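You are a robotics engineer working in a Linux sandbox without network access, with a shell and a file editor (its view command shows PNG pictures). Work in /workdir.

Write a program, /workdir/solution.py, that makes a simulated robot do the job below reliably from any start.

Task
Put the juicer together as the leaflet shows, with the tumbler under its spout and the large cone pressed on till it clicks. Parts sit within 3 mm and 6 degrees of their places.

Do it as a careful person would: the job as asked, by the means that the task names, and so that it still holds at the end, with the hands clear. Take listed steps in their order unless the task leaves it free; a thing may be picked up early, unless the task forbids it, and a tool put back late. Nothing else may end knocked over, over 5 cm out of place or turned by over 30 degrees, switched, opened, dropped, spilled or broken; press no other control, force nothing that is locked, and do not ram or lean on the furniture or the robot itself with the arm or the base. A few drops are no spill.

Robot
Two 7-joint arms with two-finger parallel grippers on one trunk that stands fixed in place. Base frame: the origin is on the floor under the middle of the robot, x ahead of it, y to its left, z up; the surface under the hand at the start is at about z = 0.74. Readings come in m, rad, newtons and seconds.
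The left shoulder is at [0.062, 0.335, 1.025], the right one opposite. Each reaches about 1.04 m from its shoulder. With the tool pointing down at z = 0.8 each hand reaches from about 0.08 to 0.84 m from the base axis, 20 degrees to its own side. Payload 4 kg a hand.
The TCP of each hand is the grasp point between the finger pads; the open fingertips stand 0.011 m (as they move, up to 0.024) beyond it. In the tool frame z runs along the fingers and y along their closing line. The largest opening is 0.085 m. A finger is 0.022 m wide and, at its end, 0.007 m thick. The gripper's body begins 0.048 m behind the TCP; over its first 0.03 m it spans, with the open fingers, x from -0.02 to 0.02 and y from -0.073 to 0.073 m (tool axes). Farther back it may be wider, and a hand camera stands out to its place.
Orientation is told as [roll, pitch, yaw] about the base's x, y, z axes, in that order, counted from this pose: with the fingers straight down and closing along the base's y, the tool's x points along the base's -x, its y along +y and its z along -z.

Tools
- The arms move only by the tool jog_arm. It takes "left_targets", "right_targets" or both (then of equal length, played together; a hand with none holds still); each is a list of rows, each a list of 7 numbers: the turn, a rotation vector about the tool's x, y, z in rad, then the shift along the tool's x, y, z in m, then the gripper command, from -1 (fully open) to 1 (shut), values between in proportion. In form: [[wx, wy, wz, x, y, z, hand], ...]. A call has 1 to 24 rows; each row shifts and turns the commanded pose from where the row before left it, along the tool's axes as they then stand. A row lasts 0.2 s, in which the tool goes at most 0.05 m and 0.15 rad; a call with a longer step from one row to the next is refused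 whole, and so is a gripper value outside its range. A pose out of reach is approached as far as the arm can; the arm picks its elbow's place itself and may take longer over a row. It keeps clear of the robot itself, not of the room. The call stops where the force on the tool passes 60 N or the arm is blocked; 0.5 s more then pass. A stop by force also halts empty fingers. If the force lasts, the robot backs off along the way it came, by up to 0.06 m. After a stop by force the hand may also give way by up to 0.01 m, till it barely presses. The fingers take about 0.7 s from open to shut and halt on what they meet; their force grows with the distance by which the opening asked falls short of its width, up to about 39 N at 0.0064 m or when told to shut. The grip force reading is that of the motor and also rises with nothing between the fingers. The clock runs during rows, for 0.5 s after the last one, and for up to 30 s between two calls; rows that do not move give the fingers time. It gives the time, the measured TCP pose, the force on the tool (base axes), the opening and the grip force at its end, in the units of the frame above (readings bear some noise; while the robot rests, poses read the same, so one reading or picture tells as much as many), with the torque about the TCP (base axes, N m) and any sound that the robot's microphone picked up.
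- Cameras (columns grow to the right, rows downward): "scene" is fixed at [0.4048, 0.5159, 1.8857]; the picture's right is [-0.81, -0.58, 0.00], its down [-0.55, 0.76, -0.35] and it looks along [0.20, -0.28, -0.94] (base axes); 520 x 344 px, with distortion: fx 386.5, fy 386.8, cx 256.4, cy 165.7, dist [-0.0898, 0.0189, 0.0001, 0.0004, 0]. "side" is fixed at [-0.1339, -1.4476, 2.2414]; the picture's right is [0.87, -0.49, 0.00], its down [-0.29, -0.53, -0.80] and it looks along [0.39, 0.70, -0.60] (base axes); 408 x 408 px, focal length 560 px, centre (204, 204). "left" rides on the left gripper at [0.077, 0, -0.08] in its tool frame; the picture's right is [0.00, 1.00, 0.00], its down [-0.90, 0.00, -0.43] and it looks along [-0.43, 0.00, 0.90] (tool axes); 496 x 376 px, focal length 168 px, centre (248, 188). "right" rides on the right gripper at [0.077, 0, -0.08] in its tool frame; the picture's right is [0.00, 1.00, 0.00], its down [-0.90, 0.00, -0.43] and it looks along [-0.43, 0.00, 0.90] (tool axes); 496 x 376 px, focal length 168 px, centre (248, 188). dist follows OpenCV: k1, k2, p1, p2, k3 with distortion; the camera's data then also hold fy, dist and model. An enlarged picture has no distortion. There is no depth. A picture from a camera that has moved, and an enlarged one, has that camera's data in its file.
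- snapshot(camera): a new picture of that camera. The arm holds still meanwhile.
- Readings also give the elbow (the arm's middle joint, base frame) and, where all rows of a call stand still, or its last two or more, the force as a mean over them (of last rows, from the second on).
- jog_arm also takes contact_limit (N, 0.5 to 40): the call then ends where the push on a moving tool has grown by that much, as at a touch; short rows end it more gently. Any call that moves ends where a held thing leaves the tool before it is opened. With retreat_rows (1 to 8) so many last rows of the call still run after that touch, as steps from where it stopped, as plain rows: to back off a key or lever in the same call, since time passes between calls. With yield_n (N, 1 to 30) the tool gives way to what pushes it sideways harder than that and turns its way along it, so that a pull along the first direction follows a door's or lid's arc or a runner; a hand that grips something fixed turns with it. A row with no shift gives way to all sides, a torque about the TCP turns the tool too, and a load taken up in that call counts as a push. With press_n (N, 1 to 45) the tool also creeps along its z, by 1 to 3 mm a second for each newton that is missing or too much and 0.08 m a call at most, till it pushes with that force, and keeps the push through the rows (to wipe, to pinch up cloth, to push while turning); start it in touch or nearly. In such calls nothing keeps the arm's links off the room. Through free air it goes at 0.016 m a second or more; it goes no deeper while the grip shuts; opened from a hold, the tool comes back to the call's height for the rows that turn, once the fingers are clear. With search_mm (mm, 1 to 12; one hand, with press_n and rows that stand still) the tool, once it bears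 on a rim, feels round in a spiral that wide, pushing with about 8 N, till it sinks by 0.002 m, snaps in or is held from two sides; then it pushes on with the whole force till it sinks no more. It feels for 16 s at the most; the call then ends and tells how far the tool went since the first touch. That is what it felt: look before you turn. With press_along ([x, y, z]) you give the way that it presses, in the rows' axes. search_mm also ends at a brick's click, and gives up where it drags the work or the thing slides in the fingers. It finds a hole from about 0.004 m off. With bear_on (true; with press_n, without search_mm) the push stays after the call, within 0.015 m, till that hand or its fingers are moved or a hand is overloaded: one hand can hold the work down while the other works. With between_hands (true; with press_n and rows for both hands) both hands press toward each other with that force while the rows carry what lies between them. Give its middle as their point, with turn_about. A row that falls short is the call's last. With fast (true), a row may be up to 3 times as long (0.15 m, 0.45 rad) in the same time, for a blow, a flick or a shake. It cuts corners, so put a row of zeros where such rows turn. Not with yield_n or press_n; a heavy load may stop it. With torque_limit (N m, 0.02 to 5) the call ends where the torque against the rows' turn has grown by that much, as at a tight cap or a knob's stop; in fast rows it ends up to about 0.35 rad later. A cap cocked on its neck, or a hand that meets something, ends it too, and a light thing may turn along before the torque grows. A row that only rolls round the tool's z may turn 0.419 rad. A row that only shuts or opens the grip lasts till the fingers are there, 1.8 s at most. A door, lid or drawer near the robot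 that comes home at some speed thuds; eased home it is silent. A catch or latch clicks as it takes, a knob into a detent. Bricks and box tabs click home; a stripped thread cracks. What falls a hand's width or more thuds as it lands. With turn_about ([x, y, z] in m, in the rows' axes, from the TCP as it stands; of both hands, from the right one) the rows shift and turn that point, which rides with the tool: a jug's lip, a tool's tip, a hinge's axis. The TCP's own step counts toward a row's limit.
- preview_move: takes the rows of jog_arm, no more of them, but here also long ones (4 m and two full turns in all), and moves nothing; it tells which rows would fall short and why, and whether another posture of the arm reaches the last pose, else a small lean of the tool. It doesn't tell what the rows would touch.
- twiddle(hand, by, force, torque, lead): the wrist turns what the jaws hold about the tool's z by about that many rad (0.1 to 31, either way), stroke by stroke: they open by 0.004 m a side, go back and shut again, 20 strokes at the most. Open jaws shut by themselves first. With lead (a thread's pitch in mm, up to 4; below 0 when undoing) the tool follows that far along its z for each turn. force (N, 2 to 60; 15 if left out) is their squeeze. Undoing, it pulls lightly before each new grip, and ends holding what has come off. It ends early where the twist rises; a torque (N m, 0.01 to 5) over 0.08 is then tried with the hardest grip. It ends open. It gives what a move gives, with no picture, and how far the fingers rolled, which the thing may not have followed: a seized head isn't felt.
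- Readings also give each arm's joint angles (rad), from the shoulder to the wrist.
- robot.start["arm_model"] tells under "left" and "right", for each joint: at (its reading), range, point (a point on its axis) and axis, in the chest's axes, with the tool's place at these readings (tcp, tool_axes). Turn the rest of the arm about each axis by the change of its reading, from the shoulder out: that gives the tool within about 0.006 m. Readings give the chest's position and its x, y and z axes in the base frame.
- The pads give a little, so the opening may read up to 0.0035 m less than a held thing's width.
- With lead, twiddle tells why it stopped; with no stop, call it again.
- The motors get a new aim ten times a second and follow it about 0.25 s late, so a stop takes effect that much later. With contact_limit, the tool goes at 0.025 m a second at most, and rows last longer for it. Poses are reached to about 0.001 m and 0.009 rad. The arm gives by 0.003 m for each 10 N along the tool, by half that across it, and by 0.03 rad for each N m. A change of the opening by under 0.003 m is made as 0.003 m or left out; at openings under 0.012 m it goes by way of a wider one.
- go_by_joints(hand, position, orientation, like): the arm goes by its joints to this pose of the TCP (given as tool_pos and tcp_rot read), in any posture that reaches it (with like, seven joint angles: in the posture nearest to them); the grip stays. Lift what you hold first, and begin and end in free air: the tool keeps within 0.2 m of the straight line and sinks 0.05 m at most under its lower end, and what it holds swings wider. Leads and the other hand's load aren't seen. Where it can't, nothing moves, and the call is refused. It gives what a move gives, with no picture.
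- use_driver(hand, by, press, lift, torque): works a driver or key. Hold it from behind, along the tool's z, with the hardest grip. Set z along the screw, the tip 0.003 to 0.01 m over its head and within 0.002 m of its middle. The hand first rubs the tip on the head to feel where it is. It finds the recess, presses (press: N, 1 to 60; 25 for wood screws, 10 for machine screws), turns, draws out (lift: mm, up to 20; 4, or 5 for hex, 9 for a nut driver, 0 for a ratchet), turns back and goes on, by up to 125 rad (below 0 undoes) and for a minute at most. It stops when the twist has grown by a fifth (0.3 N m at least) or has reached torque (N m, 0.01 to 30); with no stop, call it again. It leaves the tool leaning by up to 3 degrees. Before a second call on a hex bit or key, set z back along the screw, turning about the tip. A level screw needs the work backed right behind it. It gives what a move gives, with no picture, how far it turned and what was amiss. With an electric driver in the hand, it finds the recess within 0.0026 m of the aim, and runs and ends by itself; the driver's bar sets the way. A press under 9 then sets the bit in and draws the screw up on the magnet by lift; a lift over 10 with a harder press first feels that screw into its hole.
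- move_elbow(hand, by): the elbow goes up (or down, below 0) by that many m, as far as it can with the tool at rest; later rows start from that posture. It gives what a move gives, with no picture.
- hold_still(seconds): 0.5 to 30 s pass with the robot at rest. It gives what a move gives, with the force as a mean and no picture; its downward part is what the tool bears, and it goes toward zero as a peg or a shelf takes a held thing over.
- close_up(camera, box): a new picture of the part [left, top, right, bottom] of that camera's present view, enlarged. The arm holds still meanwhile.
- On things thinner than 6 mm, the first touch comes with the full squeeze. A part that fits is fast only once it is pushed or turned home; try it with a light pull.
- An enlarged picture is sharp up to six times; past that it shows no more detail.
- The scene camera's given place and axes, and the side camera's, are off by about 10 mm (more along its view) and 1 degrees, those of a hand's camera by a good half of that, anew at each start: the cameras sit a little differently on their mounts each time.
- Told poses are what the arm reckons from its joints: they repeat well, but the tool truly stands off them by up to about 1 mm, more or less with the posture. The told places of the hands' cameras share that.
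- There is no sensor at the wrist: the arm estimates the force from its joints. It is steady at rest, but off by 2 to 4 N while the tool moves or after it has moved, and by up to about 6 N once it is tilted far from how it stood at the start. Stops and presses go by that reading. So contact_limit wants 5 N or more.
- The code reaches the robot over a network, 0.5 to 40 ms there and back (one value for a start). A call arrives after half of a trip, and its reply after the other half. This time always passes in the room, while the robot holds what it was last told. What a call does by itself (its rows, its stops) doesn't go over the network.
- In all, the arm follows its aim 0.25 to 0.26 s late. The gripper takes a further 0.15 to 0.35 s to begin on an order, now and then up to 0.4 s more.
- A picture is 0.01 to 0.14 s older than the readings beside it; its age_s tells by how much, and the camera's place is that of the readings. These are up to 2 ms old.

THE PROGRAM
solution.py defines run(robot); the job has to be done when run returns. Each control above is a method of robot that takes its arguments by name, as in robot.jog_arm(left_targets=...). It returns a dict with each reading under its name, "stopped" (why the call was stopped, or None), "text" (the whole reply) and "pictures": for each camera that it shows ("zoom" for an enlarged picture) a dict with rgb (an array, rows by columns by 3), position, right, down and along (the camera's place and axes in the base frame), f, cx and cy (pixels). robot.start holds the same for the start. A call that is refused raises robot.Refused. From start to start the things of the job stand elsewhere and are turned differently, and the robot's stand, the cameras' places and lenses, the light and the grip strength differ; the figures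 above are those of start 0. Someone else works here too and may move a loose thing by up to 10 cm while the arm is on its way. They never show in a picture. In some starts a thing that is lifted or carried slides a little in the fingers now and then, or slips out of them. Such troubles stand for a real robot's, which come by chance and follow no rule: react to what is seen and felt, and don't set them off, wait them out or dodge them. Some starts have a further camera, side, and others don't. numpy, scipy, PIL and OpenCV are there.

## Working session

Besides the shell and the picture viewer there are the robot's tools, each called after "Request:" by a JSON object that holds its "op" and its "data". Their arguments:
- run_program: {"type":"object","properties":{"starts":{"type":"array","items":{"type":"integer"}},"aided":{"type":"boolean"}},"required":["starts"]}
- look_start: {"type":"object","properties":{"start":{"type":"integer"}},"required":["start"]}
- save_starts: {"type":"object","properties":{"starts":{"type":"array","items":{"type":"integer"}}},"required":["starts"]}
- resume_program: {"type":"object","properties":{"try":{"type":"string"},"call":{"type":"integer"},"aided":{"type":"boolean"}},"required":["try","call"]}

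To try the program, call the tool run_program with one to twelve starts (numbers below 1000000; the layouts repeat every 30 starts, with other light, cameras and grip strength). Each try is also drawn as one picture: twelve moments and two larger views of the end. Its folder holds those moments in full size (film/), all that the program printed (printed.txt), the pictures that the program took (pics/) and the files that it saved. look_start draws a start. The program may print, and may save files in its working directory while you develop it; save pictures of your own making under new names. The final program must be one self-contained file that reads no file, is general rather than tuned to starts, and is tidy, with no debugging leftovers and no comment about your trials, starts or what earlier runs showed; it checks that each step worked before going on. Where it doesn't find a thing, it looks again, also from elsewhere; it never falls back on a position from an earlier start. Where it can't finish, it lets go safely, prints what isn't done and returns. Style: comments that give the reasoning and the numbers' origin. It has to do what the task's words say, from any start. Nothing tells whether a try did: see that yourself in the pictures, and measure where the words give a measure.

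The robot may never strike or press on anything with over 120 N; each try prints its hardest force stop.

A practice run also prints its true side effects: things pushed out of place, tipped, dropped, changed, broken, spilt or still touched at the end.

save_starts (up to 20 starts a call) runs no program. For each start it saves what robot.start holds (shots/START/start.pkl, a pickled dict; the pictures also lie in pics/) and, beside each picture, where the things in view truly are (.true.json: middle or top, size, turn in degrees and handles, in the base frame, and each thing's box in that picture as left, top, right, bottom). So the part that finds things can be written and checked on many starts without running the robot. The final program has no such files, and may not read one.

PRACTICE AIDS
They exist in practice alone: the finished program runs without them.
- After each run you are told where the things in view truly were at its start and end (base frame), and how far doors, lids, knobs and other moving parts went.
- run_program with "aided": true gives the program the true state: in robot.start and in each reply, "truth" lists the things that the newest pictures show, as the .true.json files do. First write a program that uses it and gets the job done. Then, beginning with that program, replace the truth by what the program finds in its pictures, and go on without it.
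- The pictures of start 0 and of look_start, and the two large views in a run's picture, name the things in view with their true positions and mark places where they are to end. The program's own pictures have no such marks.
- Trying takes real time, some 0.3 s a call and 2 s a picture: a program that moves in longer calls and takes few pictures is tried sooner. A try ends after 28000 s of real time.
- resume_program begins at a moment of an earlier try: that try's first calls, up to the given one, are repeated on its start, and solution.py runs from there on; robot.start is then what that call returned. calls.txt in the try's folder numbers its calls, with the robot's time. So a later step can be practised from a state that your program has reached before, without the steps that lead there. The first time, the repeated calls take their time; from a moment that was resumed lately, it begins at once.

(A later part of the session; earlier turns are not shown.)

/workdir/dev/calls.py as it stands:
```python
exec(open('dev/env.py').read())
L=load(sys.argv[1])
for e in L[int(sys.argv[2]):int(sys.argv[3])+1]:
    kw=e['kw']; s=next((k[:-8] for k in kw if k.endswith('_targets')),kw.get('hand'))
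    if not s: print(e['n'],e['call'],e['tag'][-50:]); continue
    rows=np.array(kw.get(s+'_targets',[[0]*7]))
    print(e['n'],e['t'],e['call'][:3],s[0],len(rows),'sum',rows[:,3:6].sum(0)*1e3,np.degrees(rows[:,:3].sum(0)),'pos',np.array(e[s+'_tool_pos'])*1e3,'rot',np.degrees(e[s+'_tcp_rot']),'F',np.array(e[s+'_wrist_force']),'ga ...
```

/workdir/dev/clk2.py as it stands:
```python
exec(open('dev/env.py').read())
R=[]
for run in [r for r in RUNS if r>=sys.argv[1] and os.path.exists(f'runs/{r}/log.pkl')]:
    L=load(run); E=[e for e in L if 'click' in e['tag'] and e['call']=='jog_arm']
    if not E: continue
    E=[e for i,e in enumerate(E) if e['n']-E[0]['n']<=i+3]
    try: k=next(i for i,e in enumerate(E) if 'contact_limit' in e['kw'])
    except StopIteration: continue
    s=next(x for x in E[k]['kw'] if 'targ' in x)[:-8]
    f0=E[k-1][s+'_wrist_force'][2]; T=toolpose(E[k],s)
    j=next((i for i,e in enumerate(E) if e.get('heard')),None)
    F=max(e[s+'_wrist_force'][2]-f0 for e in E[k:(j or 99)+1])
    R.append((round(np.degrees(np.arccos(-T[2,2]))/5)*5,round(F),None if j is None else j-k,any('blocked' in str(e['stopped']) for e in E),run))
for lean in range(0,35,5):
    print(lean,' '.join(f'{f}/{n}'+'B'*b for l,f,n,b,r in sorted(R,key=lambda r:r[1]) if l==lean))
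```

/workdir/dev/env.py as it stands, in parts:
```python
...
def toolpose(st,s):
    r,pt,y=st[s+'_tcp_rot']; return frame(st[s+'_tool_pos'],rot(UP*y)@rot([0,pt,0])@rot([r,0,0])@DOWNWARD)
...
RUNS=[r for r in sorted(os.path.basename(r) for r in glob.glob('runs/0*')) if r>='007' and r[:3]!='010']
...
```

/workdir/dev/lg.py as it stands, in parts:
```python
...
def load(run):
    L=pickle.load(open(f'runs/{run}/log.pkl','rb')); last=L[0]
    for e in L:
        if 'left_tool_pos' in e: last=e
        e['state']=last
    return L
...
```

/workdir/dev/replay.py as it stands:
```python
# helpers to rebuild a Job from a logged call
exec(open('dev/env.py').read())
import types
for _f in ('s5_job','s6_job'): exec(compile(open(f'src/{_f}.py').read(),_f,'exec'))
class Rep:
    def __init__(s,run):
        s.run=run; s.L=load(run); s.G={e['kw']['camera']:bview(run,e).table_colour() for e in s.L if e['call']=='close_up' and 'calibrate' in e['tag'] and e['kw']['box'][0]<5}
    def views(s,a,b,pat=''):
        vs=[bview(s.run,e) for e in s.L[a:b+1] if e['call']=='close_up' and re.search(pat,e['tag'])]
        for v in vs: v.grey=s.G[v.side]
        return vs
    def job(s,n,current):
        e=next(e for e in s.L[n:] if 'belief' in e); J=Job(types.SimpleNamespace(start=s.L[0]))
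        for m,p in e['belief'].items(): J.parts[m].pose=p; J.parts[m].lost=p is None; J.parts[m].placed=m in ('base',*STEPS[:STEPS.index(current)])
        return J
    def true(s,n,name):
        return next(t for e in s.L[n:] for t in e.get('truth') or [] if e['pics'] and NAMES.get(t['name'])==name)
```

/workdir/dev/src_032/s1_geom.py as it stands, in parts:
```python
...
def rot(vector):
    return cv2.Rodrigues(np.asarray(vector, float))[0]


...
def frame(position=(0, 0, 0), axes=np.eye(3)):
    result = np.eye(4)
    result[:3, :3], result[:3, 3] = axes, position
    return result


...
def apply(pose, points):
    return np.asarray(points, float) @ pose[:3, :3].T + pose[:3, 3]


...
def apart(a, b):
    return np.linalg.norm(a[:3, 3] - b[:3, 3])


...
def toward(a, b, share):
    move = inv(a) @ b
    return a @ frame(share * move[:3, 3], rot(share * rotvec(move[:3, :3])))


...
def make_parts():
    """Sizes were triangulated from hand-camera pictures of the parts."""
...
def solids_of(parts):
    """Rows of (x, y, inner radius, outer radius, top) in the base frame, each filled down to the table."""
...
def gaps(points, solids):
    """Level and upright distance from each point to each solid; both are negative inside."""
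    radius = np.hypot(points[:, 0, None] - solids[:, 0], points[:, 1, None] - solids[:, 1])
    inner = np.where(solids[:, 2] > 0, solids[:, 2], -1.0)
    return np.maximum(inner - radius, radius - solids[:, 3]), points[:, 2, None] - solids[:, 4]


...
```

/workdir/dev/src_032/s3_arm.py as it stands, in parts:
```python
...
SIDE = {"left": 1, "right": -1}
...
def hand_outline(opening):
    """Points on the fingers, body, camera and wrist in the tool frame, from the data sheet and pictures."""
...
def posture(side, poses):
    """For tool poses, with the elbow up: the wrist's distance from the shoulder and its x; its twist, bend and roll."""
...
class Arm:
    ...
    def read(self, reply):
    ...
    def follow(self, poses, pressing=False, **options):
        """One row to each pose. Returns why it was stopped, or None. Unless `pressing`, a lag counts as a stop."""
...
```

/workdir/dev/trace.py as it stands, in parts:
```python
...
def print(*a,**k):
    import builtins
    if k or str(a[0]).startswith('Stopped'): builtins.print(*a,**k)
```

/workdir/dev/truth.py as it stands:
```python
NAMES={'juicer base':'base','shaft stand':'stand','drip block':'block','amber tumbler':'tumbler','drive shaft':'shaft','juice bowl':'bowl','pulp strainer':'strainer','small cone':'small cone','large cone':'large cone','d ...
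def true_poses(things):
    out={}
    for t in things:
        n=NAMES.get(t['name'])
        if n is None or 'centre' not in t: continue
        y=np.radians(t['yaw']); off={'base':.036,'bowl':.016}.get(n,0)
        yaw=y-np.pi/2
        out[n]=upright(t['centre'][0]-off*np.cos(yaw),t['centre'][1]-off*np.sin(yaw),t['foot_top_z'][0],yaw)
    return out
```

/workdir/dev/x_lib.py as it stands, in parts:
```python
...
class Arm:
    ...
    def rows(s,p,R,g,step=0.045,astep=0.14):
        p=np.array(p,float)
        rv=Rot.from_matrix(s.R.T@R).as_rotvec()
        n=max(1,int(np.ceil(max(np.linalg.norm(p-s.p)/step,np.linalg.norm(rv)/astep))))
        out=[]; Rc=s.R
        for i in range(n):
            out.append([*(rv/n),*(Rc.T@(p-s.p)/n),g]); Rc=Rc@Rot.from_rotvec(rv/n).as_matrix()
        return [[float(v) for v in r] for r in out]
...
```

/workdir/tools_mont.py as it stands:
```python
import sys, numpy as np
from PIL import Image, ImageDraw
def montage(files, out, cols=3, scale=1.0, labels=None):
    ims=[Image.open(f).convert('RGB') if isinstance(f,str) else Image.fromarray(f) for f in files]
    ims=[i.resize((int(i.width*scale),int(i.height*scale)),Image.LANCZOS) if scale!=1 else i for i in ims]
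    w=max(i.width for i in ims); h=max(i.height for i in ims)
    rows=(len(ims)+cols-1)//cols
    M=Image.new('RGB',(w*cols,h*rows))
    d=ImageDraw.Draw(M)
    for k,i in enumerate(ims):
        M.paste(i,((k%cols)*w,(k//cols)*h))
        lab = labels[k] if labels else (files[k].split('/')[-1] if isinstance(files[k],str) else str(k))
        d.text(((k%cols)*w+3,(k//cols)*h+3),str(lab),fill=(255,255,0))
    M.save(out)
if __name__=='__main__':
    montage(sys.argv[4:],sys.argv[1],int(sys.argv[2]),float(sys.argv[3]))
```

```bash
cd /workdir && cat dev/env.py dev/spy.py dev/hooks.py dev/trace.py; python dev/calls.py 033_start26 183 192 j; du -sh runs; df -h . | tail -1
```

```text
import sys,time,glob,re,os; sys.path[:0]=['dev','.']
for _f in ('s1_geom','s2_shapes','s2_view','s3_arm','s4_plan'): exec(compile(open(f'src/{_f}.py').read(),_f,'exec'))
exec(open('dev/truth.py').read())
from lg import load,pic,pickle,montage
np.set_printoptions(precision=1,floatmode="fixed",suppress=True,linewidth=190)
def toolpose(st,s):
    r,pt,y=st[s+'_tcp_rot']; return frame(st[s+'_tool_pos'],rot(UP*y)@rot([0,pt,0])@rot([r,0,0])@DOWNWARD)
MOUNTS=pickle.load(open('dev/mounts.pkl','rb')) if os.path.exists('dev/mounts.pkl') else {}
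def mkview(run,e,mask=True,mount=None):
    s=e['kw']['camera']; p=pic(e)
    v=View(p,raised(toolpose(e['state'],s),-e.get('sags',{}).get(s,0)),MOUNTS.get((run,s),CAMERA) if mount is None else mount,e['state'][s+'_finger_gap'] if mask else None)
    v.rgb=p['rgb']; v.e=e; v.run=run; v.side=s; return v
def shots(run,pat): return [e for e in load(run) if e['pics'] and e['call']!='start' and re.search(pat,e['tag'])]
def one(n): return [(SHAPES[n],np.eye(4))]
def draw(v,items,k=2,others=(),gamma=1,mask=True,crop=None):
    im=cv2.resize((255*(v.rgb/255.)**gamma).astype(np.uint8),None,fx=k,fy=k,interpolation=cv2.INTER_CUBIC)
    if mask:
        for c in cv2.findContours(cv2.resize(v.free,None,fx=k,fy=k).round().astype(np.uint8),cv2.RETR_LIST,cv2.CHAIN_APPROX_NONE)[0]: cv2.drawContours(im,[c],0,(0,128,255),1)
    U=[]
    for body,pose in items:
        for u in v.project(v.edges(body,pose,others,400)[0]):
            U.append(u*k)
            if np.all(np.abs(u)<5000): cv2.circle(im,(int(round((u[0]+.5)*k-.5)),int(round((u[1]+.5)*k-.5))),2,(0,255,0),-1)
    if crop:
        c=(np.min(U,0)+np.max(U,0))/2; h=max(np.ptp(U,axis=0))/2*1.2
        im=cv2.warpAffine(im,np.array([[crop/2/h,0,crop/2-c[0]*crop/2/h],[0,crop/2/h,crop/2-c[1]*crop/2/h]]),(crop,crop),flags=cv2.INTER_AREA)
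    return im
def dpose(a,b):
    q=inv(a)@b; return np.r_[q[:3,3]*1e3,np.degrees(rotvec(q[:3,:3]))]
RUNS=[r for r in sorted(os.path.basename(r) for r in glob.glob('runs/0*')) if r>='007' and r[:3]!='010']
def truths(e):
    T=true_poses(e.get('truth') or []); tilt={NAMES.get(t['name']):t.get('tilt',0) for t in e.get('truth') or []}
    return T,tilt
def oth(T,n): return [(SHAPES[m],p) for m,p in T.items() if m!=n]
def bview(run,e):
    return mkview(run,e,mount=e['mounts'][e['kw']['camera']])
BEST=pickle.load(open('dev/best.pkl','rb')) if os.path.exists('dev/best.pkl') else {}
def tview(run,e): return mkview(run,e,mount=BEST.get((run,e['kw']['camera']),e.get('mounts',{}).get(e['kw']['camera'])))
import pickle, traceback
LOG=[]; TAG=['']
class Spy:
    def __init__(s,r): s.r=r; s.start=r.start; s.Refused=r.Refused; s.n=0; s.keep('start',{},r.start)
    def keep(s,name,kw,rep):
        e={k:v for k,v in rep.items() if k not in('pictures','arm_model')}
        e['pics']={c:{**{k:v for k,v in p.items() if k!='rgb'},'png':cv2.imencode('.png',p['rgb'])[1]} for c,p in (rep.get('pictures') or {}).items()}
        e.update(call=name,kw=kw,tag=TAG[0],n=s.n); LOG.append(e); s.n+=1
    def __getattr__(s,name):
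        f=getattr(s.r,name)
        def g(**kw):
            rep=f(**kw); s.keep(name,kw,rep); return rep
        return g
def dump(): pickle.dump(LOG,open('log.pkl','wb'))
_HOOKS='''
_wrap(Workplace,'calibrate'); _wrap(Workplace,'survey',lambda s,a,*x:a.side); _wrap(Workplace,'look_round',lambda s,c,r,*a:f'{c*1e3} {r}')
_wrap(Workplace,'candidates',None,lambda r,s,p,v,c,sp,*a,**k:f'{p.name} {len(r)} {_SC[0]} z{sp[2]} {_err(p,r[0]) if r else None}')
_wrap(Workplace,'fit',None,lambda r,s,v,p,*a:f'{TAG[0].split("/")[-1].split(":")[0]}{len(v)} {p.name} {r[1]:.2f} {_err(p,r[0])} moved {(r[0][:3,3]-p.pose[:3,3])*1e3}')
_wrap(Workplace,'measure'); _wrap(Workplace,'sight_juicer'); _wrap(Workplace,'confirm',None,None); _wrap(Job,'check_hold'); _wrap(Workplace,'glance')
_wrap(Workplace,'examine',lambda s,p,*a:p.name)
_wrap(Job,'attend',lambda s,p,**k:'======== '+p.name+' early'*len(k))
_wrap(Job,'misfit',None,lambda r,s,p:f'{r:.2f} '+(_rel(p.name) if r<9 else ''))
[_wrap(Job,_n,None,lambda r,*a:_plan(r)) for _n in ('plan_relay','plan_room','plan_nudge')]; _wrap(Job,'shove',lambda s,a,p,pl:p.name,lambda r,s,a,p,pl:f'{(p.pose-pl.goal)[:3,3]*1e3}')
_wrap(Job,'take',lambda s,a,p,g:f'{a.side} lean {_lean(g)}/{_lean(p.pose@g)}',lambda r,s,a,p,g:f'gap {a.gap*1e3:.1f}')
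_wrap(Job,'seat',lambda s,a,*x:''); _wrap(Job,'set_down',lambda s,a,*x:''); _wrap(Job,'back_off')
_wrap(Job,'work_in',lambda s,a,*x:_rel(a.load.name),lambda r,s,a,g,h:f'{((a.pose@a.hold)[:3,3]-g[:3,3])*1e3}')
_wrap(Job,'lower',None,lambda r,s,a,*g:f'{r*1e3:.1f} F {a.force} '+('searched' if 'search_mm' in LOG[-1]['kw'] else ''))
_wrap(Workplace,'find_sag',None,lambda r,s,a:f'{a.side} {a.sag*1e3:.1f}'); _wrap(Job,'click',lambda *a:'',lambda *a:'ok'); _wrap(Arm,'unwind',lambda s:s.side)
_scan=scan; _SC=[0]
def scan(*a):
    r=_scan(*a); _SC[0]='/'.join(f'{x[0]:.2f}'[1:] for x in r[:2]); return r
def _lean(g): return round(np.degrees(np.arctan2(g[2,0],-g[2,2])))
def _plan(pl): return pl and f'{pl.side} cost {pl.cost:.1f} lean {_lean(pl.grasp)} goal {pl.goal[:3,3]*1e3} tilt {np.degrees(tilt_of(pl.goal)):.0f}'
'''


# ---- development tracer
import time as _time, functools as _ft
_TR=open('trace.txt','w'); _DEPTH=[0]; _JOB=[None]; _TRUE={}; _NOW=[0.0]
np.set_printoptions(precision=1,floatmode="fixed",suppress=True,linewidth=190)
def _say(*a): print(f'{len(LOG)-1:4} {_NOW[0]:6.1f}','  '*_DEPTH[0],*a,file=_TR,flush=True)
_keep=Spy.keep
def _keep2(s,name,kw,rep):
    _keep(s,name,kw,rep); _NOW[0]=rep.get('t',_NOW[0])
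    if rep.get('pictures'):
        _TRUE.clear(); _TRUE.update({NAMES.get(t['name']):t for t in rep.get('truth') or []})
        if _JOB[0]: LOG[-1]['belief']={n:p.pose for n,p in _JOB[0].parts.items()}; LOG[-1]['sags']={s:a.sag for s,a in _JOB[0].arms.items()}; LOG[-1]['mounts']={s:a.mount for s,a in _JOB[0].arms.items()}
    if rep.get('heard'): _say('HEARD',rep['heard'])
    if name=='jog_arm' and len(kw)==1 and 'click' not in TAG[0]:
        f=np.array(rep[next(iter(kw))[:-8]+'_wrist_force'])
        if np.linalg.norm(f)>12: _say('STOP? force',f,TAG[0][-40:])
    st=rep.get('stopped')
    if st and 'as much as was asked' not in st: _say('STOP',st[:110])
Spy.keep=_keep2
def _err(part,pose=None):
    pose=part.pose if pose is None else pose
    if pose is None: return 'None'
    t=_TRUE.get(part.name); s=f'tilt {np.degrees(tilt_of(pose)):.1f}'
    if not t: return s+f' at {pose[:3,3]*1e3}'
    T=true_poses([t])[part.name]; off={'base':.036,'bowl':.016}.get(part.name,0)
    d=(apply(pose,[off,0,part.height/2])-t['centre'])*1e3
    per={'base':360,'bowl':360,'block':180,'shaft':60,'small cone':60}.get(part.name)
    return s+f"/{t['tilt']} err {d}"+(f" yaw {wrap(np.degrees(yaw_of(pose)-yaw_of(T)),per):.1f}" if per else '')
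def _rel(name):
    if name not in _TRUE or 'base' not in _TRUE: return ''
    T=true_poses([_TRUE[name],_TRUE['base']]); q=inv(T['base'])@T[name]
    return f"TRUE rel {q[:3,3]*1e3} yaw {np.degrees(yaw_of(q)):.0f} tilt {_TRUE[name]['tilt']}"
def _wrap(cls,name,before=None,after=None):
    f=getattr(cls,name)
    @_ft.wraps(f)
    def g(s,*a,**k):
        if isinstance(s,Workplace): _JOB[0]=s
        old=TAG[0]; p=next((x for x in a if isinstance(x,Part)),None) or next((x.load for x in a if isinstance(x,Arm) and x.load),None)
        TAG[0]=old+'/'+name+(':'+p.name if p else '')
        if before: _say(name,before(s,*a,**k)); _DEPTH[0]+=1
        try: r=f(s,*a,**k)
        except Trouble as x:
            if not getattr(x,'told',0): _say('TROUBLE in',name,x); x.told=1
            raise
        finally: TAG[0]=old; _DEPTH[0]-=bool(before)
        if after: _say(name,after(r,s,*a,**k))
        return r
    setattr(cls,name,g)
def _plan(pl): return pl and f'{pl.side} cost {pl.cost:.1f} lean {np.degrees(np.arcsin(pl.grasp[2,0])):.0f} goal {pl.goal[:3,3]*1e3}'
exec(_HOOKS)
_run=run
def run(robot):
    robot=Spy(robot); t=_time.time()
    try: _run(robot)
    except Exception: traceback.print_exc(); _say(traceback.format_exc())
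    robot.snapshot(camera='scene'); bad=[]; worst=0
    for n,p in make_parts().items():
        if n not in STEPS: continue
        if n not in _TRUE or 'base' not in _TRUE: bad.append(n+'?'); continue
        T=true_poses([_TRUE[n],_TRUE['base']]); q=inv(T['base'])@T[n]; d=np.hypot(q[0,3]-p.seat[0],q[1,3])*1e3; worst=max(worst,d)
        if d>3 or abs(q[2,3]-p.seat[1]+.002*(n=='large cone'))>.0011 or _TRUE[n]['tilt']>3: bad.append(n)
    _say('END',bad or 'OK',f'{worst:.1f}','real',round(_time.time()-t),'cpu',round(_time.process_time()))
    dump()
def print(*a,**k):
    import builtins
    if k or str(a[0]).startswith('Stopped'): builtins.print(*a,**k)
183 274.6 jog l 9 sum [-178.0  -13.0 -217.9] [  1.4 -13.2 -15.9] pos [643.7 188.1 945.3] rot [ -0.3  25.4 164.8] F [0.7 0.2 0.3] gap 0.0852 {}   [-0.0  0.5 -0.4  1.6  0.4  0.6 -0.3]
184 close_up /attend:strainer/examine:base/confirm:base
185 277.3 jog l 1 sum [0.0 0.0 0.0] [0.0 0.0 0.0] pos [644.4 188.1 946.5] rot [ -0.3  25.3 164.8] F [-0.7 -1.2  0.9] gap 0.0216 {}   [-0.0  0.5 -0.4  1.6  0.4  0.6 -0.3]
186 280.0 jog l 11 sum [-114.5 -302.9 -185.8] [  7.8 -23.8 -36.2] pos [ 479.7  499.6 1082.1] rot [   0.0    0.1 -159.0] F [ 1.3 -1.6 -1.2] gap 0.0216 {}   [-0.6  0.4 -0.3  1.3  0.1  1.5 -0.1]
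187 285.8 jog l 19 sum [266.9 399.5 431.4] [-18.8  39.3  51.2] pos [877.4  29.2 824.5] rot [  0.0  44.8 150.0] F [ 0.1 -0.4  1.4] gap 0.0216 {}   [ 0.1  1.2 -0.4  0.9  0.4  0.3  0.1]
188 close_up /attend:strainer/take:strainer/measure:strainer
189 close_up /attend:strainer/take:strainer/glance
190 287.7 jog l 2 sum [-0.0  0.5 28.0] [0.0 0.0 0.0] pos [894.1  18.3 804.5] rot [  0.1  44.8 150.0] F [-1.2  1.4 -0.1] gap 0.0216 {}   [ 0.2  1.3 -0.4  0.8  0.4  0.4  0.1]
191 288.4 jog l 1 sum [ 2.7 -0.0  0.2] [0.1 0.2 0.0] pos [896.7  16.9 805.9] rot [  0.1  44.8 150.0] F [-1.1 -0.5  1.3] gap 0.0216 {}   [ 0.2  1.3 -0.4  0.8  0.4  0.4  0.1]
192 289.1 jog l 1 sum [-0.2  0.0 -0.5] [0.1 0.1 0.0] pos [895.7  17.4 806.9] rot [  0.0  44.8 150.0] F [-1.0 -0.5  0.2] gap 0.0216 {}   [ 0.2  1.3 -0.4  0.8  0.4  0.4  0.1]
15G	runs
/dev/vda        252G   16G   66G  20% /
```

```bash
cd /workdir && python dev/clk2.py 021; grep -n "click" runs/033_start54/trace.txt | head -20; cat dev/sab.py
```

```text
0 18/4 19/5 19/4 23/5 24/5 25/5 26/5 26/6 27/7 30/7 30/7 32/7 33/8 37/8 38/10
5 18/5 18/5 21/6 21/6 22/4 23/7 26/7 26/7 33/9
10 16/5 16/5 16/3 16/3 16/5 16/5 18/6 19/4 19/4 19/5 19/6 20/6 20/6 20/6 20/6 20/4 20/4 22/7 22/5 23/7 23/7 23/6 23/7 24/6 24/6 25/7 25/7 25/6 26/8 26/6 26/8 26/8 26/8 27/8 27/9 27/8 27/9 28/9 28/9 28/9 28/9 28/9 29/8 29/8 30/9 31/9 31/9 31/9 31/10 31/9 31/10 32/10 32/8 32/10 33/10 33/10 34/10 35/10 35/11
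15 16/6 16/5 17/6 18/4 18/6 20/7 20/7 20/6 22/7 22/7 22/7 23/8 24/6 24/6 25/9 26/9 26/9 26/9 26/9 27/9 27/9 28/9 29/9 30/10 33/11 37/12
20 19/6 20/5 22/6 22/8 27/8 27/7 28/10 28/10 30/10B 32/11 32/12 34/12
25 
30 29/NoneB
179: 312  495.5    click 
181: 343  529.8      TROUBLE in click it did not click
190: 354  552.7    click 
192: 385  587.0      TROUBLE in click it did not click
201: 396  610.9    click 
203: 427  645.6      TROUBLE in click it did not click
212: 438  668.1    click 
214: 469  701.3      TROUBLE in click it did not click
223: 480  724.1    click 
225: 501  749.5    click ok


# ---- development saboteur: opens the fingers somewhere in a carry, to exercise the recovery
_SAB={}; _ARMED=[None]
def _sab_setup(robot):
    rng=np.random.default_rng(int(abs(robot.start['pictures']['scene']['position'][0])*1e7)+_SEED)
    for n in rng.choice(_VICTIMS,_COUNT,replace=False): _SAB[str(n)]=rng.uniform(*_RANGE)
    _say('STOP! sabotage',{k:round(v,2) for k,v in _SAB.items()})
_travel=Arm.travel; _follow=Arm.follow
def _travel2(s,*a,**k):
    _ARMED[0]=_SAB.pop(s.load.name,None) if s.load else None
    return _travel(s,*a,**k)
def _follow2(s,poses,**k):
    f,_ARMED[0]=_ARMED[0],None
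    if f is None: return _follow(s,poses,**k)
    n=max(1,int(round(f*len(poses)))); _follow(s,poses[:n]); p=s.load
    p.pose,p.lost,s.load=s.pose@s.hold,True,None
    _say('STOP! dropping',p.name,'at',apply(inv(_JOB[0].base.pose),p.pose[:3,3])*1e3)
    s.grip(min(MAX_OPENING,p.width+.012)); s.robot.hold_still(seconds=1.5); s.robot.snapshot(camera='scene'); _say('STOP! lies',_rel(p.name))
    raise Trouble('it slipped out of the fingers')
Arm.travel=_travel2; Arm.follow=_follow2
_init=Job.__init__
def _init2(s,robot): _init(s,robot); _sab_setup(robot)
Job.__init__=_init2
```

```bash
cd /workdir && cat dev/lg.py | head -40; cat > dev/t_near.py <<'EOF'
exec(open('dev/replay.py').read())
def signed(points,solids):
    level,above=gaps(points,solids)
    d=np.where((level<0)&(above<0),np.maximum(level,above),np.hypot(np.maximum(level,0),np.maximum(above,0)))
    return d.min(), np.unravel_index(d.argmin(),d.shape)
def lagged(rows):
    fine=[toward(a,b,k/4) for a,b in zip(rows,rows[1:]) for k in range(4)]+[rows[-1]]*12
    p=fine[0]; out=[]
    for q in fine:
        p=toward(p,q,1-np.exp(-.05/.2)); out.append(p)
    return out
if __name__=='__main__':
  for run in [r for r in RUNS if re.search(sys.argv[1],r) and os.path.exists(f'runs/{r}/log.pkl')]:
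    L=load(run); belief=None; out=[]; last={}
    for e in L:
        if 'belief' in e: belief=e['belief']
        if e['call']=='jog_arm' and len(e['kw'])==1 and belief and belief['base'] is not None:
            s=next(iter(e['kw']))[:-8]; rows=np.array(e['kw'][s+'_targets'])
            if len(rows)>=5 and rows[0,6]<.99 and np.linalg.norm(rows[:,3:6],axis=1).max()>.022:
                P=[toolpose(last[s],s)]
                for r in rows: P.append(P[-1]@frame(r[3:6],rot(r[:3])))
                parts=make_parts()
                for m,p in belief.items(): parts[m].pose=p
                S=solids_of(parts.values()); O=hand_outline(e[s+'_finger_gap'])
                Q=lagged(P); c=[signed(apply(p,O),S) for p in Q]; k=int(np.argmin([x[0] for x in c]))
                if c[k][0]<float(sys.argv[2]):
                    po=posture(s,Q[k])
                    out.append(f"{e['n']}:{e['tag'].split('/')[-1][:14]} {c[k][0]*1e3:.0f}(end {c[-1][0]*1e3:.0f}) togo {apart(Q[k],Q[-1])*1e3:.0f} gone {apart(Q[k],Q[0])*1e3:.0f} pt {O[c[k][1][0]]*1e3} bend {po.bend:.1f}")
        for s in SIDE:
            if s+'_tool_pos' in e: last[s]=e
    for o in out: print(run[-8:],o,flush=True)
EOF
python dev/t_near.py '^03[013]' 0.015
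```

```text
import pickle,sys,cv2,numpy as np
sys.path[:0]=['.']
from tools_mont import montage
def load(run):
    L=pickle.load(open(f'runs/{run}/log.pkl','rb')); last=L[0]
    for e in L:
        if 'left_tool_pos' in e: last=e
        e['state']=last
    return L
def img(p): return cv2.imdecode(p['png'],1)
def pic(e):
    p=dict(list(e['pics'].values())[0]); p['rgb']=img(p); return p
if __name__=='__main__':
    run,pat,cols,sc=sys.argv[1:5]
    import re
    E=[e for r in run.split(',') for e in load(r) if e['pics'] and e['call']!='start' and re.search(pat,e['tag'])]
    montage([pic(e)['rgb'] for e in E],'v/a.png',int(cols),float(sc),[f"{e['n']} {e['tag']}" for e in E]); print(len(E))
start167 258:take:strainer 1(end 30) togo 103 gone 144 pt [-11.0 -17.8  24.6] bend 1.0
start169 198:take:strainer 13(end 30) togo 228 gone 63 pt [ 11.0 -18.1  24.6] bend 0.8
start180 206:take:strainer 4(end 24) togo 418 gone 136 pt [-11.0 -17.8  24.6] bend 0.7
start180 247:take:small con 2(end 43) togo 169 gone 159 pt [-11.0 -29.1  19.7] bend 0.7
start180 287:take:large con 1(end 40) togo 106 gone 168 pt [-11.0 -43.2  15.8] bend 1.0
start181 211:take:strainer 3(end 30) togo 136 gone 130 pt [-11.0 -17.8  24.6] bend 0.6
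start181 240:take:strainer 2(end 30) togo 189 gone 107 pt [-11.0 -18.1  24.6] bend 0.7
start182 293:take:strainer 5(end 33) togo 143 gone 88 pt [-11.0 -18.1  24.6] bend 0.7
start182 357:confirm:small  -19(end -2) togo 105 gone 94 pt [ 11.0 -42.6  10.9] bend 0.8
start183 48:take:block 14(end 35) togo 41 gone 230 pt [11.0 43.2 15.8] bend 0.7
start183 186:take:strainer 6(end 33) togo 118 gone 111 pt [ 11.0 -18.0  24.6] bend 0.8
start184 196:take:strainer 7(end 35) togo 176 gone 95 pt [ 11.0 -18.1  24.6] bend 0.7
start185 189:take:strainer 8(end 31) togo 194 gone 59 pt [  0.0 -18.1  24.6] bend 0.6
start186 194:take:strainer 10(end 27) togo 195 gone 93 pt [ 11.0 -17.8  24.6] bend 0.8
start186 288:take:large con 8(end 27) togo 86 gone 97 pt [ 11.0 -43.0  15.9] bend 0.8
start187 200:take:shaft 9(end 45) togo 129 gone 575 pt [-11.0 -19.8  24.4] bend 0.6
start187 335:take:strainer 1(end 29) togo 141 gone 132 pt [-11.0 -17.8  24.6] bend 0.7
start187 371:take:small con -1(end 20) togo 107 gone 170 pt [-11.0  36.3  19.6] bend 0.9
start188 302:take:strainer 12(end 30) togo 202 gone 65 pt [ 11.0 -18.0  24.6] bend 0.8
start189 83:take:tumbler 6(end 32) togo 39 gone 171 pt [-11.0  36.2  15.8] bend 0.8
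start189 151:take:bowl 13(end 40) togo 105 gone 145 pt [11.0 30.6 21.9] bend 0.8
start189 184:take:strainer 5(end 34) togo 161 gone 96 pt [ 11.0 -18.0  24.6] bend 0.7
start190 193:take:strainer 8(end 31) togo 201 gone 80 pt [  0.0 -17.8  24.6] bend 0.6
start191 234:confirm:bowl -6(end -6) togo 0 gone 379 pt [ 11.0 -42.6  10.9] bend 1.3
start191 271:take:strainer 8(end 33) togo 172 gone 73 pt [-11.0 -18.2  24.6] bend 0.6
start192 113:take:block 8(end 39) togo 128 gone 138 pt [-11.0  43.0  15.9] bend 0.6
start193 203:take:strainer 13(end 36) togo 187 gone 59 pt [11.0 11.2 24.6] bend 0.7
start193 234:take:small con 11(end 40) togo 192 gone 94 pt [ 0.0 36.3 19.6] bend 0.7
start194 193:take:strainer 4(end 33) togo 94 gone 122 pt [ 11.0 -17.9  24.6] bend 0.8
start195 196:take:strainer 10(end 32) togo 215 gone 92 pt [ 11.0 -17.9  24.6] bend 0.7
start196 187:take:strainer 10(end 35) togo 189 gone 83 pt [ 11.0 -17.8  24.6] bend 0.7
start196 273:take:large con 4(end 37) togo 110 gone 105 pt [-11.0 -43.2  15.8] bend 0.8
start198 174:take:bowl 10(end 38) togo 80 gone 133 pt [11.0 30.6 21.9] bend 0.8
start199 189:take:strainer 13(end 32) togo 228 gone 63 pt [ 11.0 -18.1  24.6] bend 0.8
start211 207:take:strainer 2(end 28) togo 145 gone 123 pt [-11.0 -18.0  24.6] bend 0.6
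_start23 205:take:strainer 9(end 31) togo 245 gone 89 pt [  0.0 -18.0  24.6] bend 0.8
_start26 187:take:strainer 6(end 10) togo 182 gone 489 pt [-11.0 -17.8  24.6] bend 0.6
_start26 270:take:strainer 12(end 35) togo 161 gone 53 pt [11.0 18.2 24.6] bend 0.6
_start26 335:take:large con 1(end 20) togo 100 gone 148 pt [-11.0 -43.2  15.8] bend 0.7
_start50 47:take:block 10(end 40) togo 81 gone 147 pt [11.0 43.2 15.8] bend 1.1
_start50 167:take:bowl 2(end 38) togo 273 gone 87 pt [-11.0  30.6  21.9] bend 0.6
_start50 202:take:strainer 11(end 25) togo 218 gone 70 pt [ 11.0 -18.0  24.6] bend 0.7
_start50 237:take:small con 8(end 42) togo 428 gone 150 pt [-11.0  36.2  19.6] bend 0.5
_start50 298:take:large con 6(end 42) togo 137 gone 111 pt [-11.0 -43.2  15.8] bend 0.8
_start50 355:take:cover 4(end 38) togo 400 gone 99 pt [-11.0  29.2  22.3] bend 0.9
_start51 181:take:bowl 13(end 42) togo 102 gone 142 pt [11.0 30.7 21.8] bend 0.8
_start51 216:take:strainer 7(end 33) togo 97 gone 108 pt [ 11.0 -18.2  24.6] bend 0.8
_start51 285:take:large con 2(end 42) togo 122 gone 130 pt [-11.0 -43.1  15.8] bend 0.8
_start52 234:take:strainer 9(end 30) togo 176 gone 67 pt [ 11.0 -11.0  24.6] bend 0.7
_start53 203:take:strainer 9(end 30) togo 238 gone 97 pt [ 11.0 -17.8  24.6] bend 0.8
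_start53 288:take:large con 15(end 40) togo 358 gone 42 pt [-11.0  36.0  15.9] bend 0.7
_start54 198:take:strainer 13(end 26) togo 180 gone 50 pt [11.0 17.8 24.6] bend 0.8
_start55 149:take:bowl 9(end 24) togo 109 gone 118 pt [-11.0  30.6  21.9] bend 0.6
_start55 183:take:strainer 10(end 34) togo 221 gone 82 pt [  0.0 -18.0  24.6] bend 0.7
_start56 211:take:strainer 8(end 24) togo 200 gone 425 pt [-11.0 -18.1  24.6] bend 0.6
_start56 276:take:large con 4(end 45) togo 154 gone 145 pt [-11.0 -43.1  15.8] bend 0.6
_start59 195:take:strainer 8(end 32) togo 207 gone 88 pt [ 11.0 -18.2  24.6] bend 0.7
```

```bash
cd /workdir && python dev/calls.py 033_start54 312 343 | cut -c1-200; echo; python dev/calls.py 033_start54 484 501 j | cut -c1-230; sed -n 150,182p runs/033_start54/trace.txt | cut -c1-150
```

```text
312 close_up d:large cone/examine:large cone/confirm:large cone
313 501.8 jog l 6 sum [29.1 42.7 22.7] [17.8 -1.8 26.2] pos [ 796.5   20.8 1004.7] rot [  0.0  29.9 150.2] F [-0.6  2.9 -0.8] gap 0.0848 {}   
314 503.5 jog l 1 sum [0.0 0.0 0.0] [0.0 0.0 0.0] pos [ 796.6   20.9 1004.0] rot [  0.0  29.8 149.8] F [-0.4  3.6 -0.7] gap 0.0 {}   
315 504.6 jog l 2 sum [-14.0   0.0  24.2] [-0.0 -0.0 -0.0] pos [796.9  20.3 976.7] rot [  0.0  29.9 149.8] F [-0.2  2.2  0.2] gap 0.0 {}   
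316 505.3 jog l 1 sum [-0.4  1.1  0.4] [ 0.1  0.1 -0.2] pos [795.8  20.4 975.3] rot [  0.0  29.8 149.8] F [-0.2  2.7 -0.2] gap 0.0 {}   
317 506.2 jog l 1 sum [ 0.6  0.3 -0.2] [ 0.1  0.1 -0.1] pos [796.0  19.7 976.6] rot [  0.0  29.9 150.3] F [-0.7  2.8 -0.7] gap 0.0 {}   
318 506.9 jog l 1 sum [0.0 0.1 0.2] [-0.0  0.0  0.1] pos [795.9  19.7 976.3] rot [  0.0  29.8 150.3] F [-0.7  2.8 -0.7] gap 0.0 {}   
319 509.9 jog l 11 sum [-10.0   0.0  17.3] [-0.0  0.0 -0.0] pos [796.8  18.7 964.4] rot [  0.0  30.4 150.3] F [-1.3  2.6  1.3] gap 0.0 {'contact_limit': 8} stopped in row 11 (left hand): the force on 
320 510.6 jog l 1 sum [-1.8 -0.1  2.4] [0.0 0.0 0.0] pos [796.2  19.8 964.2] rot [  0.3  30.2 150.5] F [-1.0  2.6  4.1] gap 0.0 {}   
321 511.4 jog l 1 sum [-1.4  0.1  2.6] [0.0 0.0 0.0] pos [796.7  19.4 963.8] rot [  0.2  30.4 150.5] F [-1.7  3.5  7.2] gap 0.0 {}   
322 512.1 jog l 1 sum [-1.6  0.1  2.5] [0.0 0.0 0.0] pos [796.9  18.7 963.0] rot [  0.2  30.7 150.4] F [-2.5  2.8  9.3] gap 0.0 {}   
323 512.8 jog l 1 sum [-1.8 -0.1  2.4] [0.0 0.0 0.0] pos [797.1  18.9 962.0] rot [  0.2  30.8 150.4] F [-2.6  3.0  9.8] gap 0.0 {}   
324 513.5 jog l 1 sum [-1.8  0.0  2.4] [0.0 0.0 0.0] pos [797.1  19.0 961.4] rot [  0.2  31.0 150.4] F [-1.7  3.4 10.7] gap 0.0 {}   
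325 514.2 jog l 1 sum [-1.8  0.0  2.4] [0.0 0.0 0.0] pos [797.0  18.5 960.2] rot [  0.1  31.3 150.4] F [-1.4  3.1 11.7] gap 0.0 {}   
326 515.0 jog l 1 sum [-1.8 -0.1  2.4] [0.0 0.0 0.0] pos [796.3  19.4 958.8] rot [  0.1  31.5 150.4] F [-2.4  3.1 14.1] gap 0.0 {}   
327 515.7 jog l 1 sum [-1.5  0.0  2.6] [0.0 0.0 0.0] pos [797.0  18.8 958.6] rot [  0.1  31.6 150.4] F [-2.7  3.3 16.4] gap 0.0 {}   
328 516.4 jog l 1 sum [-1.8 -0.0  2.4] [0.0 0.0 0.0] pos [796.9  19.0 958.4] rot [  0.0  31.9 150.4] F [-2.6  3.0 17.0] gap 0.0 {}   
329 517.1 jog l 1 sum [-1.7 -0.0  2.5] [0.0 0.0 0.0] pos [796.9  19.1 958.3] rot [  0.0  32.1 150.4] F [-3.6  3.4 19.8] gap 0.0 {}   
330 517.9 jog l 1 sum [-1.7  0.0  2.5] [0.0 0.0 0.0] pos [796.9  19.0 958.2] rot [  0.0  32.3 150.3] F [-4.6  3.7 22.3] gap 0.0 {}   
331 518.6 jog l 1 sum [-1.7 -0.0  2.5] [0.0 0.0 0.0] pos [796.6  18.7 958.1] rot [ -0.1  32.6 150.3] F [-4.1  4.9 25.0] gap 0.0 {}   
332 519.3 jog l 1 sum [-1.7 -0.1  2.5] [0.0 0.0 0.0] pos [796.8  18.6 957.8] rot [ -0.1  32.8 150.3] F [-6.0  5.1 28.3] gap 0.0 {}   
333 520.5 jog l 1 sum [-1.8 -0.1  2.4] [0.0 0.0 0.0] pos [797.3  19.0 959.1] rot [ -0.1  33.1 150.3] F [-4.0  4.0  2.7] gap 0.0 {} stopped in row 1 (left hand): the arm was blocked; the commanded pose
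334 521.3 jog l 1 sum [-1.9  0.1  2.3] [0.0 0.0 0.0] pos [797.7  18.8 958.9] rot [ -0.2  33.4 150.3] F [-4.0  4.5  5.1] gap 0.0 {}   
335 522.0 jog l 1 sum [-2.1  0.1  2.2] [0.0 0.0 0.0] pos [797.3  18.4 958.3] rot [ -0.2  33.7 150.3] F [-3.7  4.4  7.3] gap 0.0 {}   
336 522.7 jog l 1 sum [-2.0 -0.1  2.3] [0.0 0.0 0.0] pos [796.9  18.8 958.1] rot [ -0.2  33.9 150.3] F [-3.2  4.4  9.7] gap 0.0 {}   
337 523.4 jog l 1 sum [-1.9 -0.1  2.4] [0.0 0.0 0.0] pos [797.1  18.8 958.0] rot [ -0.2  34.2 150.2] F [-3.2  5.3 11.6] gap 0.0 {}   
338 524.1 jog l 1 sum [-1.9 -0.0  2.3] [0.0 0.0 0.0] pos [797.2  18.7 957.9] rot [ -0.3  34.4 150.2] F [-4.9  5.9 14.8] gap 0.0 {}   
339 524.9 jog l 1 sum [-2.0 -0.0  2.3] [0.0 0.0 0.0] pos [796.9  18.6 957.8] rot [ -0.4  34.6 150.2] F [-5.6  5.5 17.3] gap 0.0 {}   
340 525.6 jog l 1 sum [-1.9 -0.1  2.3] [0.0 0.0 0.0] pos [796.6  19.0 957.7] rot [ -0.4  34.9 150.2] F [-5.9  5.1 20.1] gap 0.0 {}   
341 526.3 jog l 1 sum [-1.8 -0.0  2.4] [0.0 0.0 0.0] pos [796.6  19.0 957.6] rot [ -0.4  35.1 150.2] F [-7.4  5.6 22.9] gap 0.0 {}   
342 528.2 jog l 7 sum [ 37.9   0.4 -57.8] [-0.3 -3.1  0.2] pos [ 796.2   19.0 1002.5] rot [ -0.1  29.9 149.9] F [-0.8  2.3 -1.8] gap 0.0 {}   
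343 529.8 jog l 1 sum [0.0 0.0 0.0] [0.0 0.0 0.0] pos [ 796.1   18.7 1002.3] rot [ -0.1  29.9 149.9] F [-0.4  2.4 -2.0] gap 0.0851 {}   

484 732.8 jog l 1 sum [-1.6 -0.2  0.3] [ 0.3 -0.2 -0.1] pos [798.8  21.0 975.5] rot [ -0.3  29.9 150.2] F [-0.7  3.2  1.2] gap 0.0 {}   [ 0.4  0.9  0.1  0.8 -0.2  0.9  0.2]
485 733.5 jog l 1 sum [ 0.1  0.6 -0.3] [-0.2  0.0  0.1] pos [797.7  20.4 975.6] rot [ -0.3  29.9 149.7] F [-0.7  2.8 -0.5] gap 0.0 {}   [ 0.4  0.9  0.1  0.8 -0.2  0.9  0.2]
486 734.3 jog l 1 sum [ 0.2  0.0 -0.1] [-0.0  0.0 -0.1] pos [797.8  20.4 975.9] rot [ -0.3  29.9 149.7] F [-0.7  2.8 -0.7] gap 0.0 {}   [ 0.4  0.9  0.1  0.8 -0.2  0.9  0.2]
487 737.1 jog l 11 sum [-10.0   0.0  17.3] [-0.0  0.0 -0.0] pos [798.4  20.2 963.7] rot [ -0.1  30.3 149.7] F [-1.1  3.3  0.6] gap 0.0 {'contact_limit': 8} stopped in row 11 (left hand): the force on the tool changed by as muc  [ 
488 737.9 jog l 1 sum [-1.6  0.1  2.6] [0.0 0.0 0.0] pos [797.8  19.7 963.7] rot [  0.2  30.1 149.9] F [-0.3  3.4  3.3] gap 0.0 {}   [ 0.4  0.9  0.1  0.8 -0.2  0.9  0.2]
489 738.6 jog l 1 sum [-1.5 -0.2  2.6] [0.0 0.0 0.0] pos [798.3  19.8 962.2] rot [  0.2  30.1 149.9] F [-0.6  3.3  4.7] gap 0.0 {}   [ 0.4  0.9  0.1  0.8 -0.2  0.9  0.2]
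490 739.3 jog l 1 sum [-1.6 -0.0  2.5] [0.0 0.0 0.0] pos [798.2  20.2 960.9] rot [  0.2  30.3 149.9] F [-0.6  3.3  5.6] gap 0.0 {}   [ 0.4  0.9  0.1  0.8 -0.2  0.9  0.2]
491 740.0 jog l 1 sum [-1.5  0.1  2.6] [0.0 0.0 0.0] pos [798.6  19.6 960.6] rot [  0.1  30.6 149.9] F [-0.8  3.3  8.0] gap 0.0 {}   [ 0.4  0.9  0.1  0.8 -0.2  0.9  0.2]
492 740.8 jog l 1 sum [-1.7 -0.0  2.5] [0.0 0.0 0.0] pos [798.9  19.6 960.4] rot [  0.1  30.8 149.8] F [-1.9  3.0 10.2] gap 0.0 {}   [ 0.4  0.9  0.1  0.8 -0.2  0.9  0.2]
493 741.5 jog l 1 sum [-1.8  0.0  2.4] [0.0 0.0 0.0] pos [798.8  19.6 960.2] rot [  0.1  31.1 149.8] F [-2.2  3.1 13.0] gap 0.0 {}   [ 0.4  0.9  0.1  0.8 -0.2  0.9  0.2]
494 742.2 jog l 1 sum [-1.8 -0.0  2.4] [0.0 0.0 0.0] pos [798.9  19.4 960.1] rot [  0.1  31.3 149.8] F [-2.7  3.4 15.5] gap 0.0 {}   [ 0.4  0.9  0.1  0.8 -0.2  0.9  0.3]
495 742.9 jog l 1 sum [-1.8 -0.1  2.4] [0.0 0.0 0.0] pos [799.6  19.8 960.0] rot [  0.1  31.6 149.8] F [-3.5  3.6 18.0] gap 0.0 {}   [ 0.4  0.9  0.1  0.8 -0.2  0.8  0.3]
496 743.7 jog l 1 sum [-1.9  0.2  2.3] [0.0 0.0 0.0] pos [799.1  19.6 959.8] rot [  0.0  31.8 149.8] F [-2.7  4.2 19.6] gap 0.0 {}   [ 0.4  0.9  0.1  0.9 -0.2  0.8  0.3]
497 744.4 jog l 1 sum [-1.8  0.0  2.4] [0.0 0.0 0.0] pos [799.4  19.6 959.5] rot [ -0.1  32.1 149.7] F [-1.7  3.8 22.8] gap 0.0 {}   [ 0.4  0.9  0.1  0.9 -0.2  0.8  0.3]
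498 745.1 jog l 1 sum [-1.9  0.1  2.4] [0.0 0.0 0.0] pos [799.3  19.6 959.2] rot [ -0.1  32.3 149.7] F [-2.4  4.4 24.1] gap 0.0 {}   [ 0.4  0.9  0.1  0.9 -0.2  0.8  0.3]
499 745.8 jog l 1 sum [-1.9  0.1  2.4] [0.0 0.0 0.0] pos [798.1  20.3 958.8] rot [ -0.1  32.4 149.8] F [-5.3  5.6 26.3] gap 0.0 {}  snap [ 0.4  0.9  0.1  0.9 -0.2  0.8  0.3]
500 748.0 jog l 8 sum [ 41.0   0.0 -64.6] [ 0.0 -0.3 -0.2] pos [ 797.4   20.2 1004.4] rot [  0.2  29.8 150.4] F [-1.1  2.9 -0.6] gap 0.0 {}   [ 0.4  0.9  0.1  0.7 -0.2  1.0  0.2]
501 749.5 jog l 1 sum [0.0 0.0 0.0] [0.0 0.0 0.0] pos [ 797.4   20.2 1004.2] rot [  0.2  29.8 150.4] F [-1.1  2.9 -0.4] gap 0.0851 {}   [ 0.4  0.9  0.1  0.7 -0.2  1.0  0.2]
 263  416.6        fit check_hold1 small cone 0.60 tilt 0.2/0 err [-0.5 -1.0  0.1] yaw -11.3 moved [-0.0 -0.0  0.0]
 268  426.1        lower 0.6 F [-0.7  2.1  1.0] 
 268  426.1      work_in [ 0.3 -0.3  0.6]
 273  431.4    examine small cone
 275  432.4      fit sight_juicer1 base 0.77 tilt 0.0/0 err [-0.3 -0.4 -0.0] yaw -0.4 moved [-0.2 -0.6  0.0]
 276  432.4      fit confirm1 small cone 0.78 tilt 0.0/0 err [0.1 0.2 0.0] yaw -12.2 moved [ 0.3 -0.2  0.0]
 276  432.4    misfit 0.09 TRUE rel [ -0.1   0.5 136.0] yaw -2 tilt 0
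 276  432.4  attend ======== large cone
 276  432.4    examine large cone
 278  436.1      fit confirm1 large cone 0.84 tilt 0.0/0 err [ 0.1 -0.0  0.0] moved [0.4 0.0 0.0]
 278  436.1    misfit 41.36 
 278  436.1    examine base
 280  439.4      fit confirm1 base 0.73 tilt 0.0/0 err [-0.1  0.1 -0.0] yaw -0.4 moved [-0.0  0.3  0.0]
 280  439.4    take left lean 30/30
 283  444.0      fit measure1 large cone 0.76 tilt 0.0/0 err [-0.0 -1.1  0.0] moved [-0.2 -1.0  0.0]
 288  447.8      fit measure1 large cone 0.60 tilt 0.0/0 err [-0.1 -1.2  0.0] moved [-0.0 -0.2  0.0]
 289  449.9    take gap 56.0
 291  450.8    fit check_hold1 large cone 0.65 tilt 0.0/0 err [-0.1 -0.8  0.2] moved [ 0.0 -0.0  0.0]
 291  450.8    seat 
 293  457.5      fit check_hold1 large cone 0.64 tilt 0.1/0 err [-0.1 -0.1 -0.1] moved [-0.0 -0.0  0.0]
 294  457.5      work_in TRUE rel [ -0.1  -0.5 199.0] yaw -30 tilt 0
 297  466.0        lower -0.4 F [0.0 3.0 0.8] 
 297  466.0      work_in [-1.2 -0.8 -0.4]
 302  472.6    examine large cone
 304  475.2      fit sight_juicer1 base 0.69 tilt 0.0/0 err [-0.0  0.2 -0.0] yaw -0.6 moved [0.1 0.1 0.0]
 305  475.2      fit confirm1 large cone 0.64 tilt 0.0/0 err [-0.4 -0.7 -0.0] moved [-1.1  0.1  0.0]
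 309  485.7      fit confirm2 large cone 0.64 tilt 0.0/0 err [ 0.3 -0.2 -0.0] moved [-0.4  0.5  0.0]
 312  495.5      fit confirm3 large cone 0.68 tilt 0.0/0 err [-0.6 -1.2 -0.0] moved [-1.4 -0.5  0.0]
 312  495.5    misfit 0.22 TRUE rel [  0.9  -0.4 138.0] yaw -30 tilt 0
 312  495.5    click 
 333  520.5      STOP stopped in row 1 (left hand): the arm was blocked; the commanded pose is now the measured one
 343  529.8      TROUBLE in click it did not click
 343  529.8    examine base
```

```bash
cd /workdir && cat src/s1_geom.py src/s2_shapes.py src/s2_view.py src/s3_arm.py > solution.py && cat >> solution.py <<'EOF'

def run(robot):
    np.set_printoptions(precision=1, suppress=True)
    arm = Arm(robot, "left"); arm.opening = 0.0
    def say(t): print(t, arm.reply["t"], arm.pose[:3,3]*1e3, np.degrees(arm.reply["left_tcp_rot"]), arm.force, arm.reply["stopped"], arm.reply.get("heard"))
    say("start")
    for n in (15, 25, 35, 45):
        arm.follow([arm.aim]*8, pressing=True, press_n=n, press_along=(-arm.pose[2,:3]).tolist())
        say(n)
    print(arm.reply["text"][:600])
EOF
```

```text
(no output)
```

Request:
{"op": "resume_program", "data": {"try": "033_start54", "call": 319, "aided": true}}

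```text
start 54: the program ran to its end; ended at 519 s after 4 calls; force stops 0; side effects: tj orange is still touched; picture: runs/034_start54/film.png
truly, at the start (base frame, m): juicer base middle [0.698, 0.051, 0.8], turned -92.0 degrees; drip block middle [0.496, 0.259, 0.748], turned -61.0 degrees; amber tumbler middle [0.444, -0.151, 0.774], turned -178.0 degrees; drive shaft middle [0.565, -0.235, 0.777], turned -93.0 degrees; juice bowl middle [0.686, 0.26, 0.764], turned -113.0 degrees; pulp strainer middle [0.767, -0.161, 0.76], turned 48.0 degrees; small cone middle [0.504, 0.115, 0.764], turned -175.0 degrees; dust cover middle [0.72, 0.504, 0.78], turned 98.0 degrees; large cone middle [0.517, -0.024, 0.771], turned -62.0 degrees; shaft stand middle [0.565, -0.235, 0.749], turned -93.0 degrees
truly, at the end (base frame, m): juicer base middle [0.768, 0.019, 0.8], turned -94.0 degrees; drip block middle [0.694, 0.025, 0.762], turned -94.0 degrees; amber tumbler middle [0.694, 0.025, 0.804], turned -152.0 degrees; drive shaft middle [0.806, 0.015, 0.878], turned -94.0 degrees; juice bowl middle [0.788, 0.018, 0.869], turned -94.0 degrees; pulp strainer middle [0.805, 0.016, 0.89], turned 14.0 degrees; small cone middle [0.808, 0.014, 0.9], turned -94.0 degrees; dust cover middle [0.72, 0.504, 0.78], turned 98.0 degrees; large cone middle [0.811, 0.012, 0.91], turned -125.0 degrees; leaflet middle [1.036, 0.308, 0.873], turned -95.0 degrees; shaft stand middle [0.565, -0.235, 0.749], turned -93.0 degrees
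start 509.9 [797.   18.6 964.4] [  0.   30.4 150.3] [-1.3  2.6  1.3] stopped in row 11 (left hand): the force on the tool changed by as much as was asked; the commanded pose now lies on the row's line, as far along as the tool got None
15 512.0 [797.9  17.7 961.5] [  0.1  31.3 150.4] [-1.8  4.8 13.3] None None
25 514.2 [798.9  17.7 959.6] [ -0.1  32.4 150.3] [-3.9  4.9 24.2] None None
35 516.8 [799.9  17.3 960.9] [ -0.2  33.3 150.3] [-2.4  3.1  2.4] stopped in row 8 (left hand): the arm was blocked; the commanded pose is now the measured one None
45 519.4 [802.3  15.3 961.5] [ -0.5  36.4 150.3] [-3.3  4.1  3.3] stopped in row 8 (left hand): the arm was blocked; the commanded pose is now the measured one None
t: 519.4
left_tool_pos: [0.8023, 0.0153, 0.9615]
left_tcp_rot: [-0.009, 0.635, 2.623]
left_wrist_force: [-3.3, 4.1, 3.3]
left_mean force: [-9.78, 7.32, 24.79]
left_moment: [-0.59, -0.1, 0.03]
left_finger_gap: 0.0
left_gripper_force: 32.4
left_joint angles: [0.29, 0.881, -0.19, 0.972, 0.103, 0.667, 0.091]
left_elbow: [0.3719, 0.243, 1.2942]
right_tool_pos: [0.4797, -0.4978, 1.0787]
right_tcp_rot: [-0.002, 0.0, 2.77]
right_wrist_force: [0.4, 0.3, 0.0]
right_mean force: [0.77, 0.03, -0.71]
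right_moment: [-0.1, 0.13, 0.12]
right_finger_gap: 0.0848
right_gripper_force: 0.0
right_joint angles: [-0.6
```

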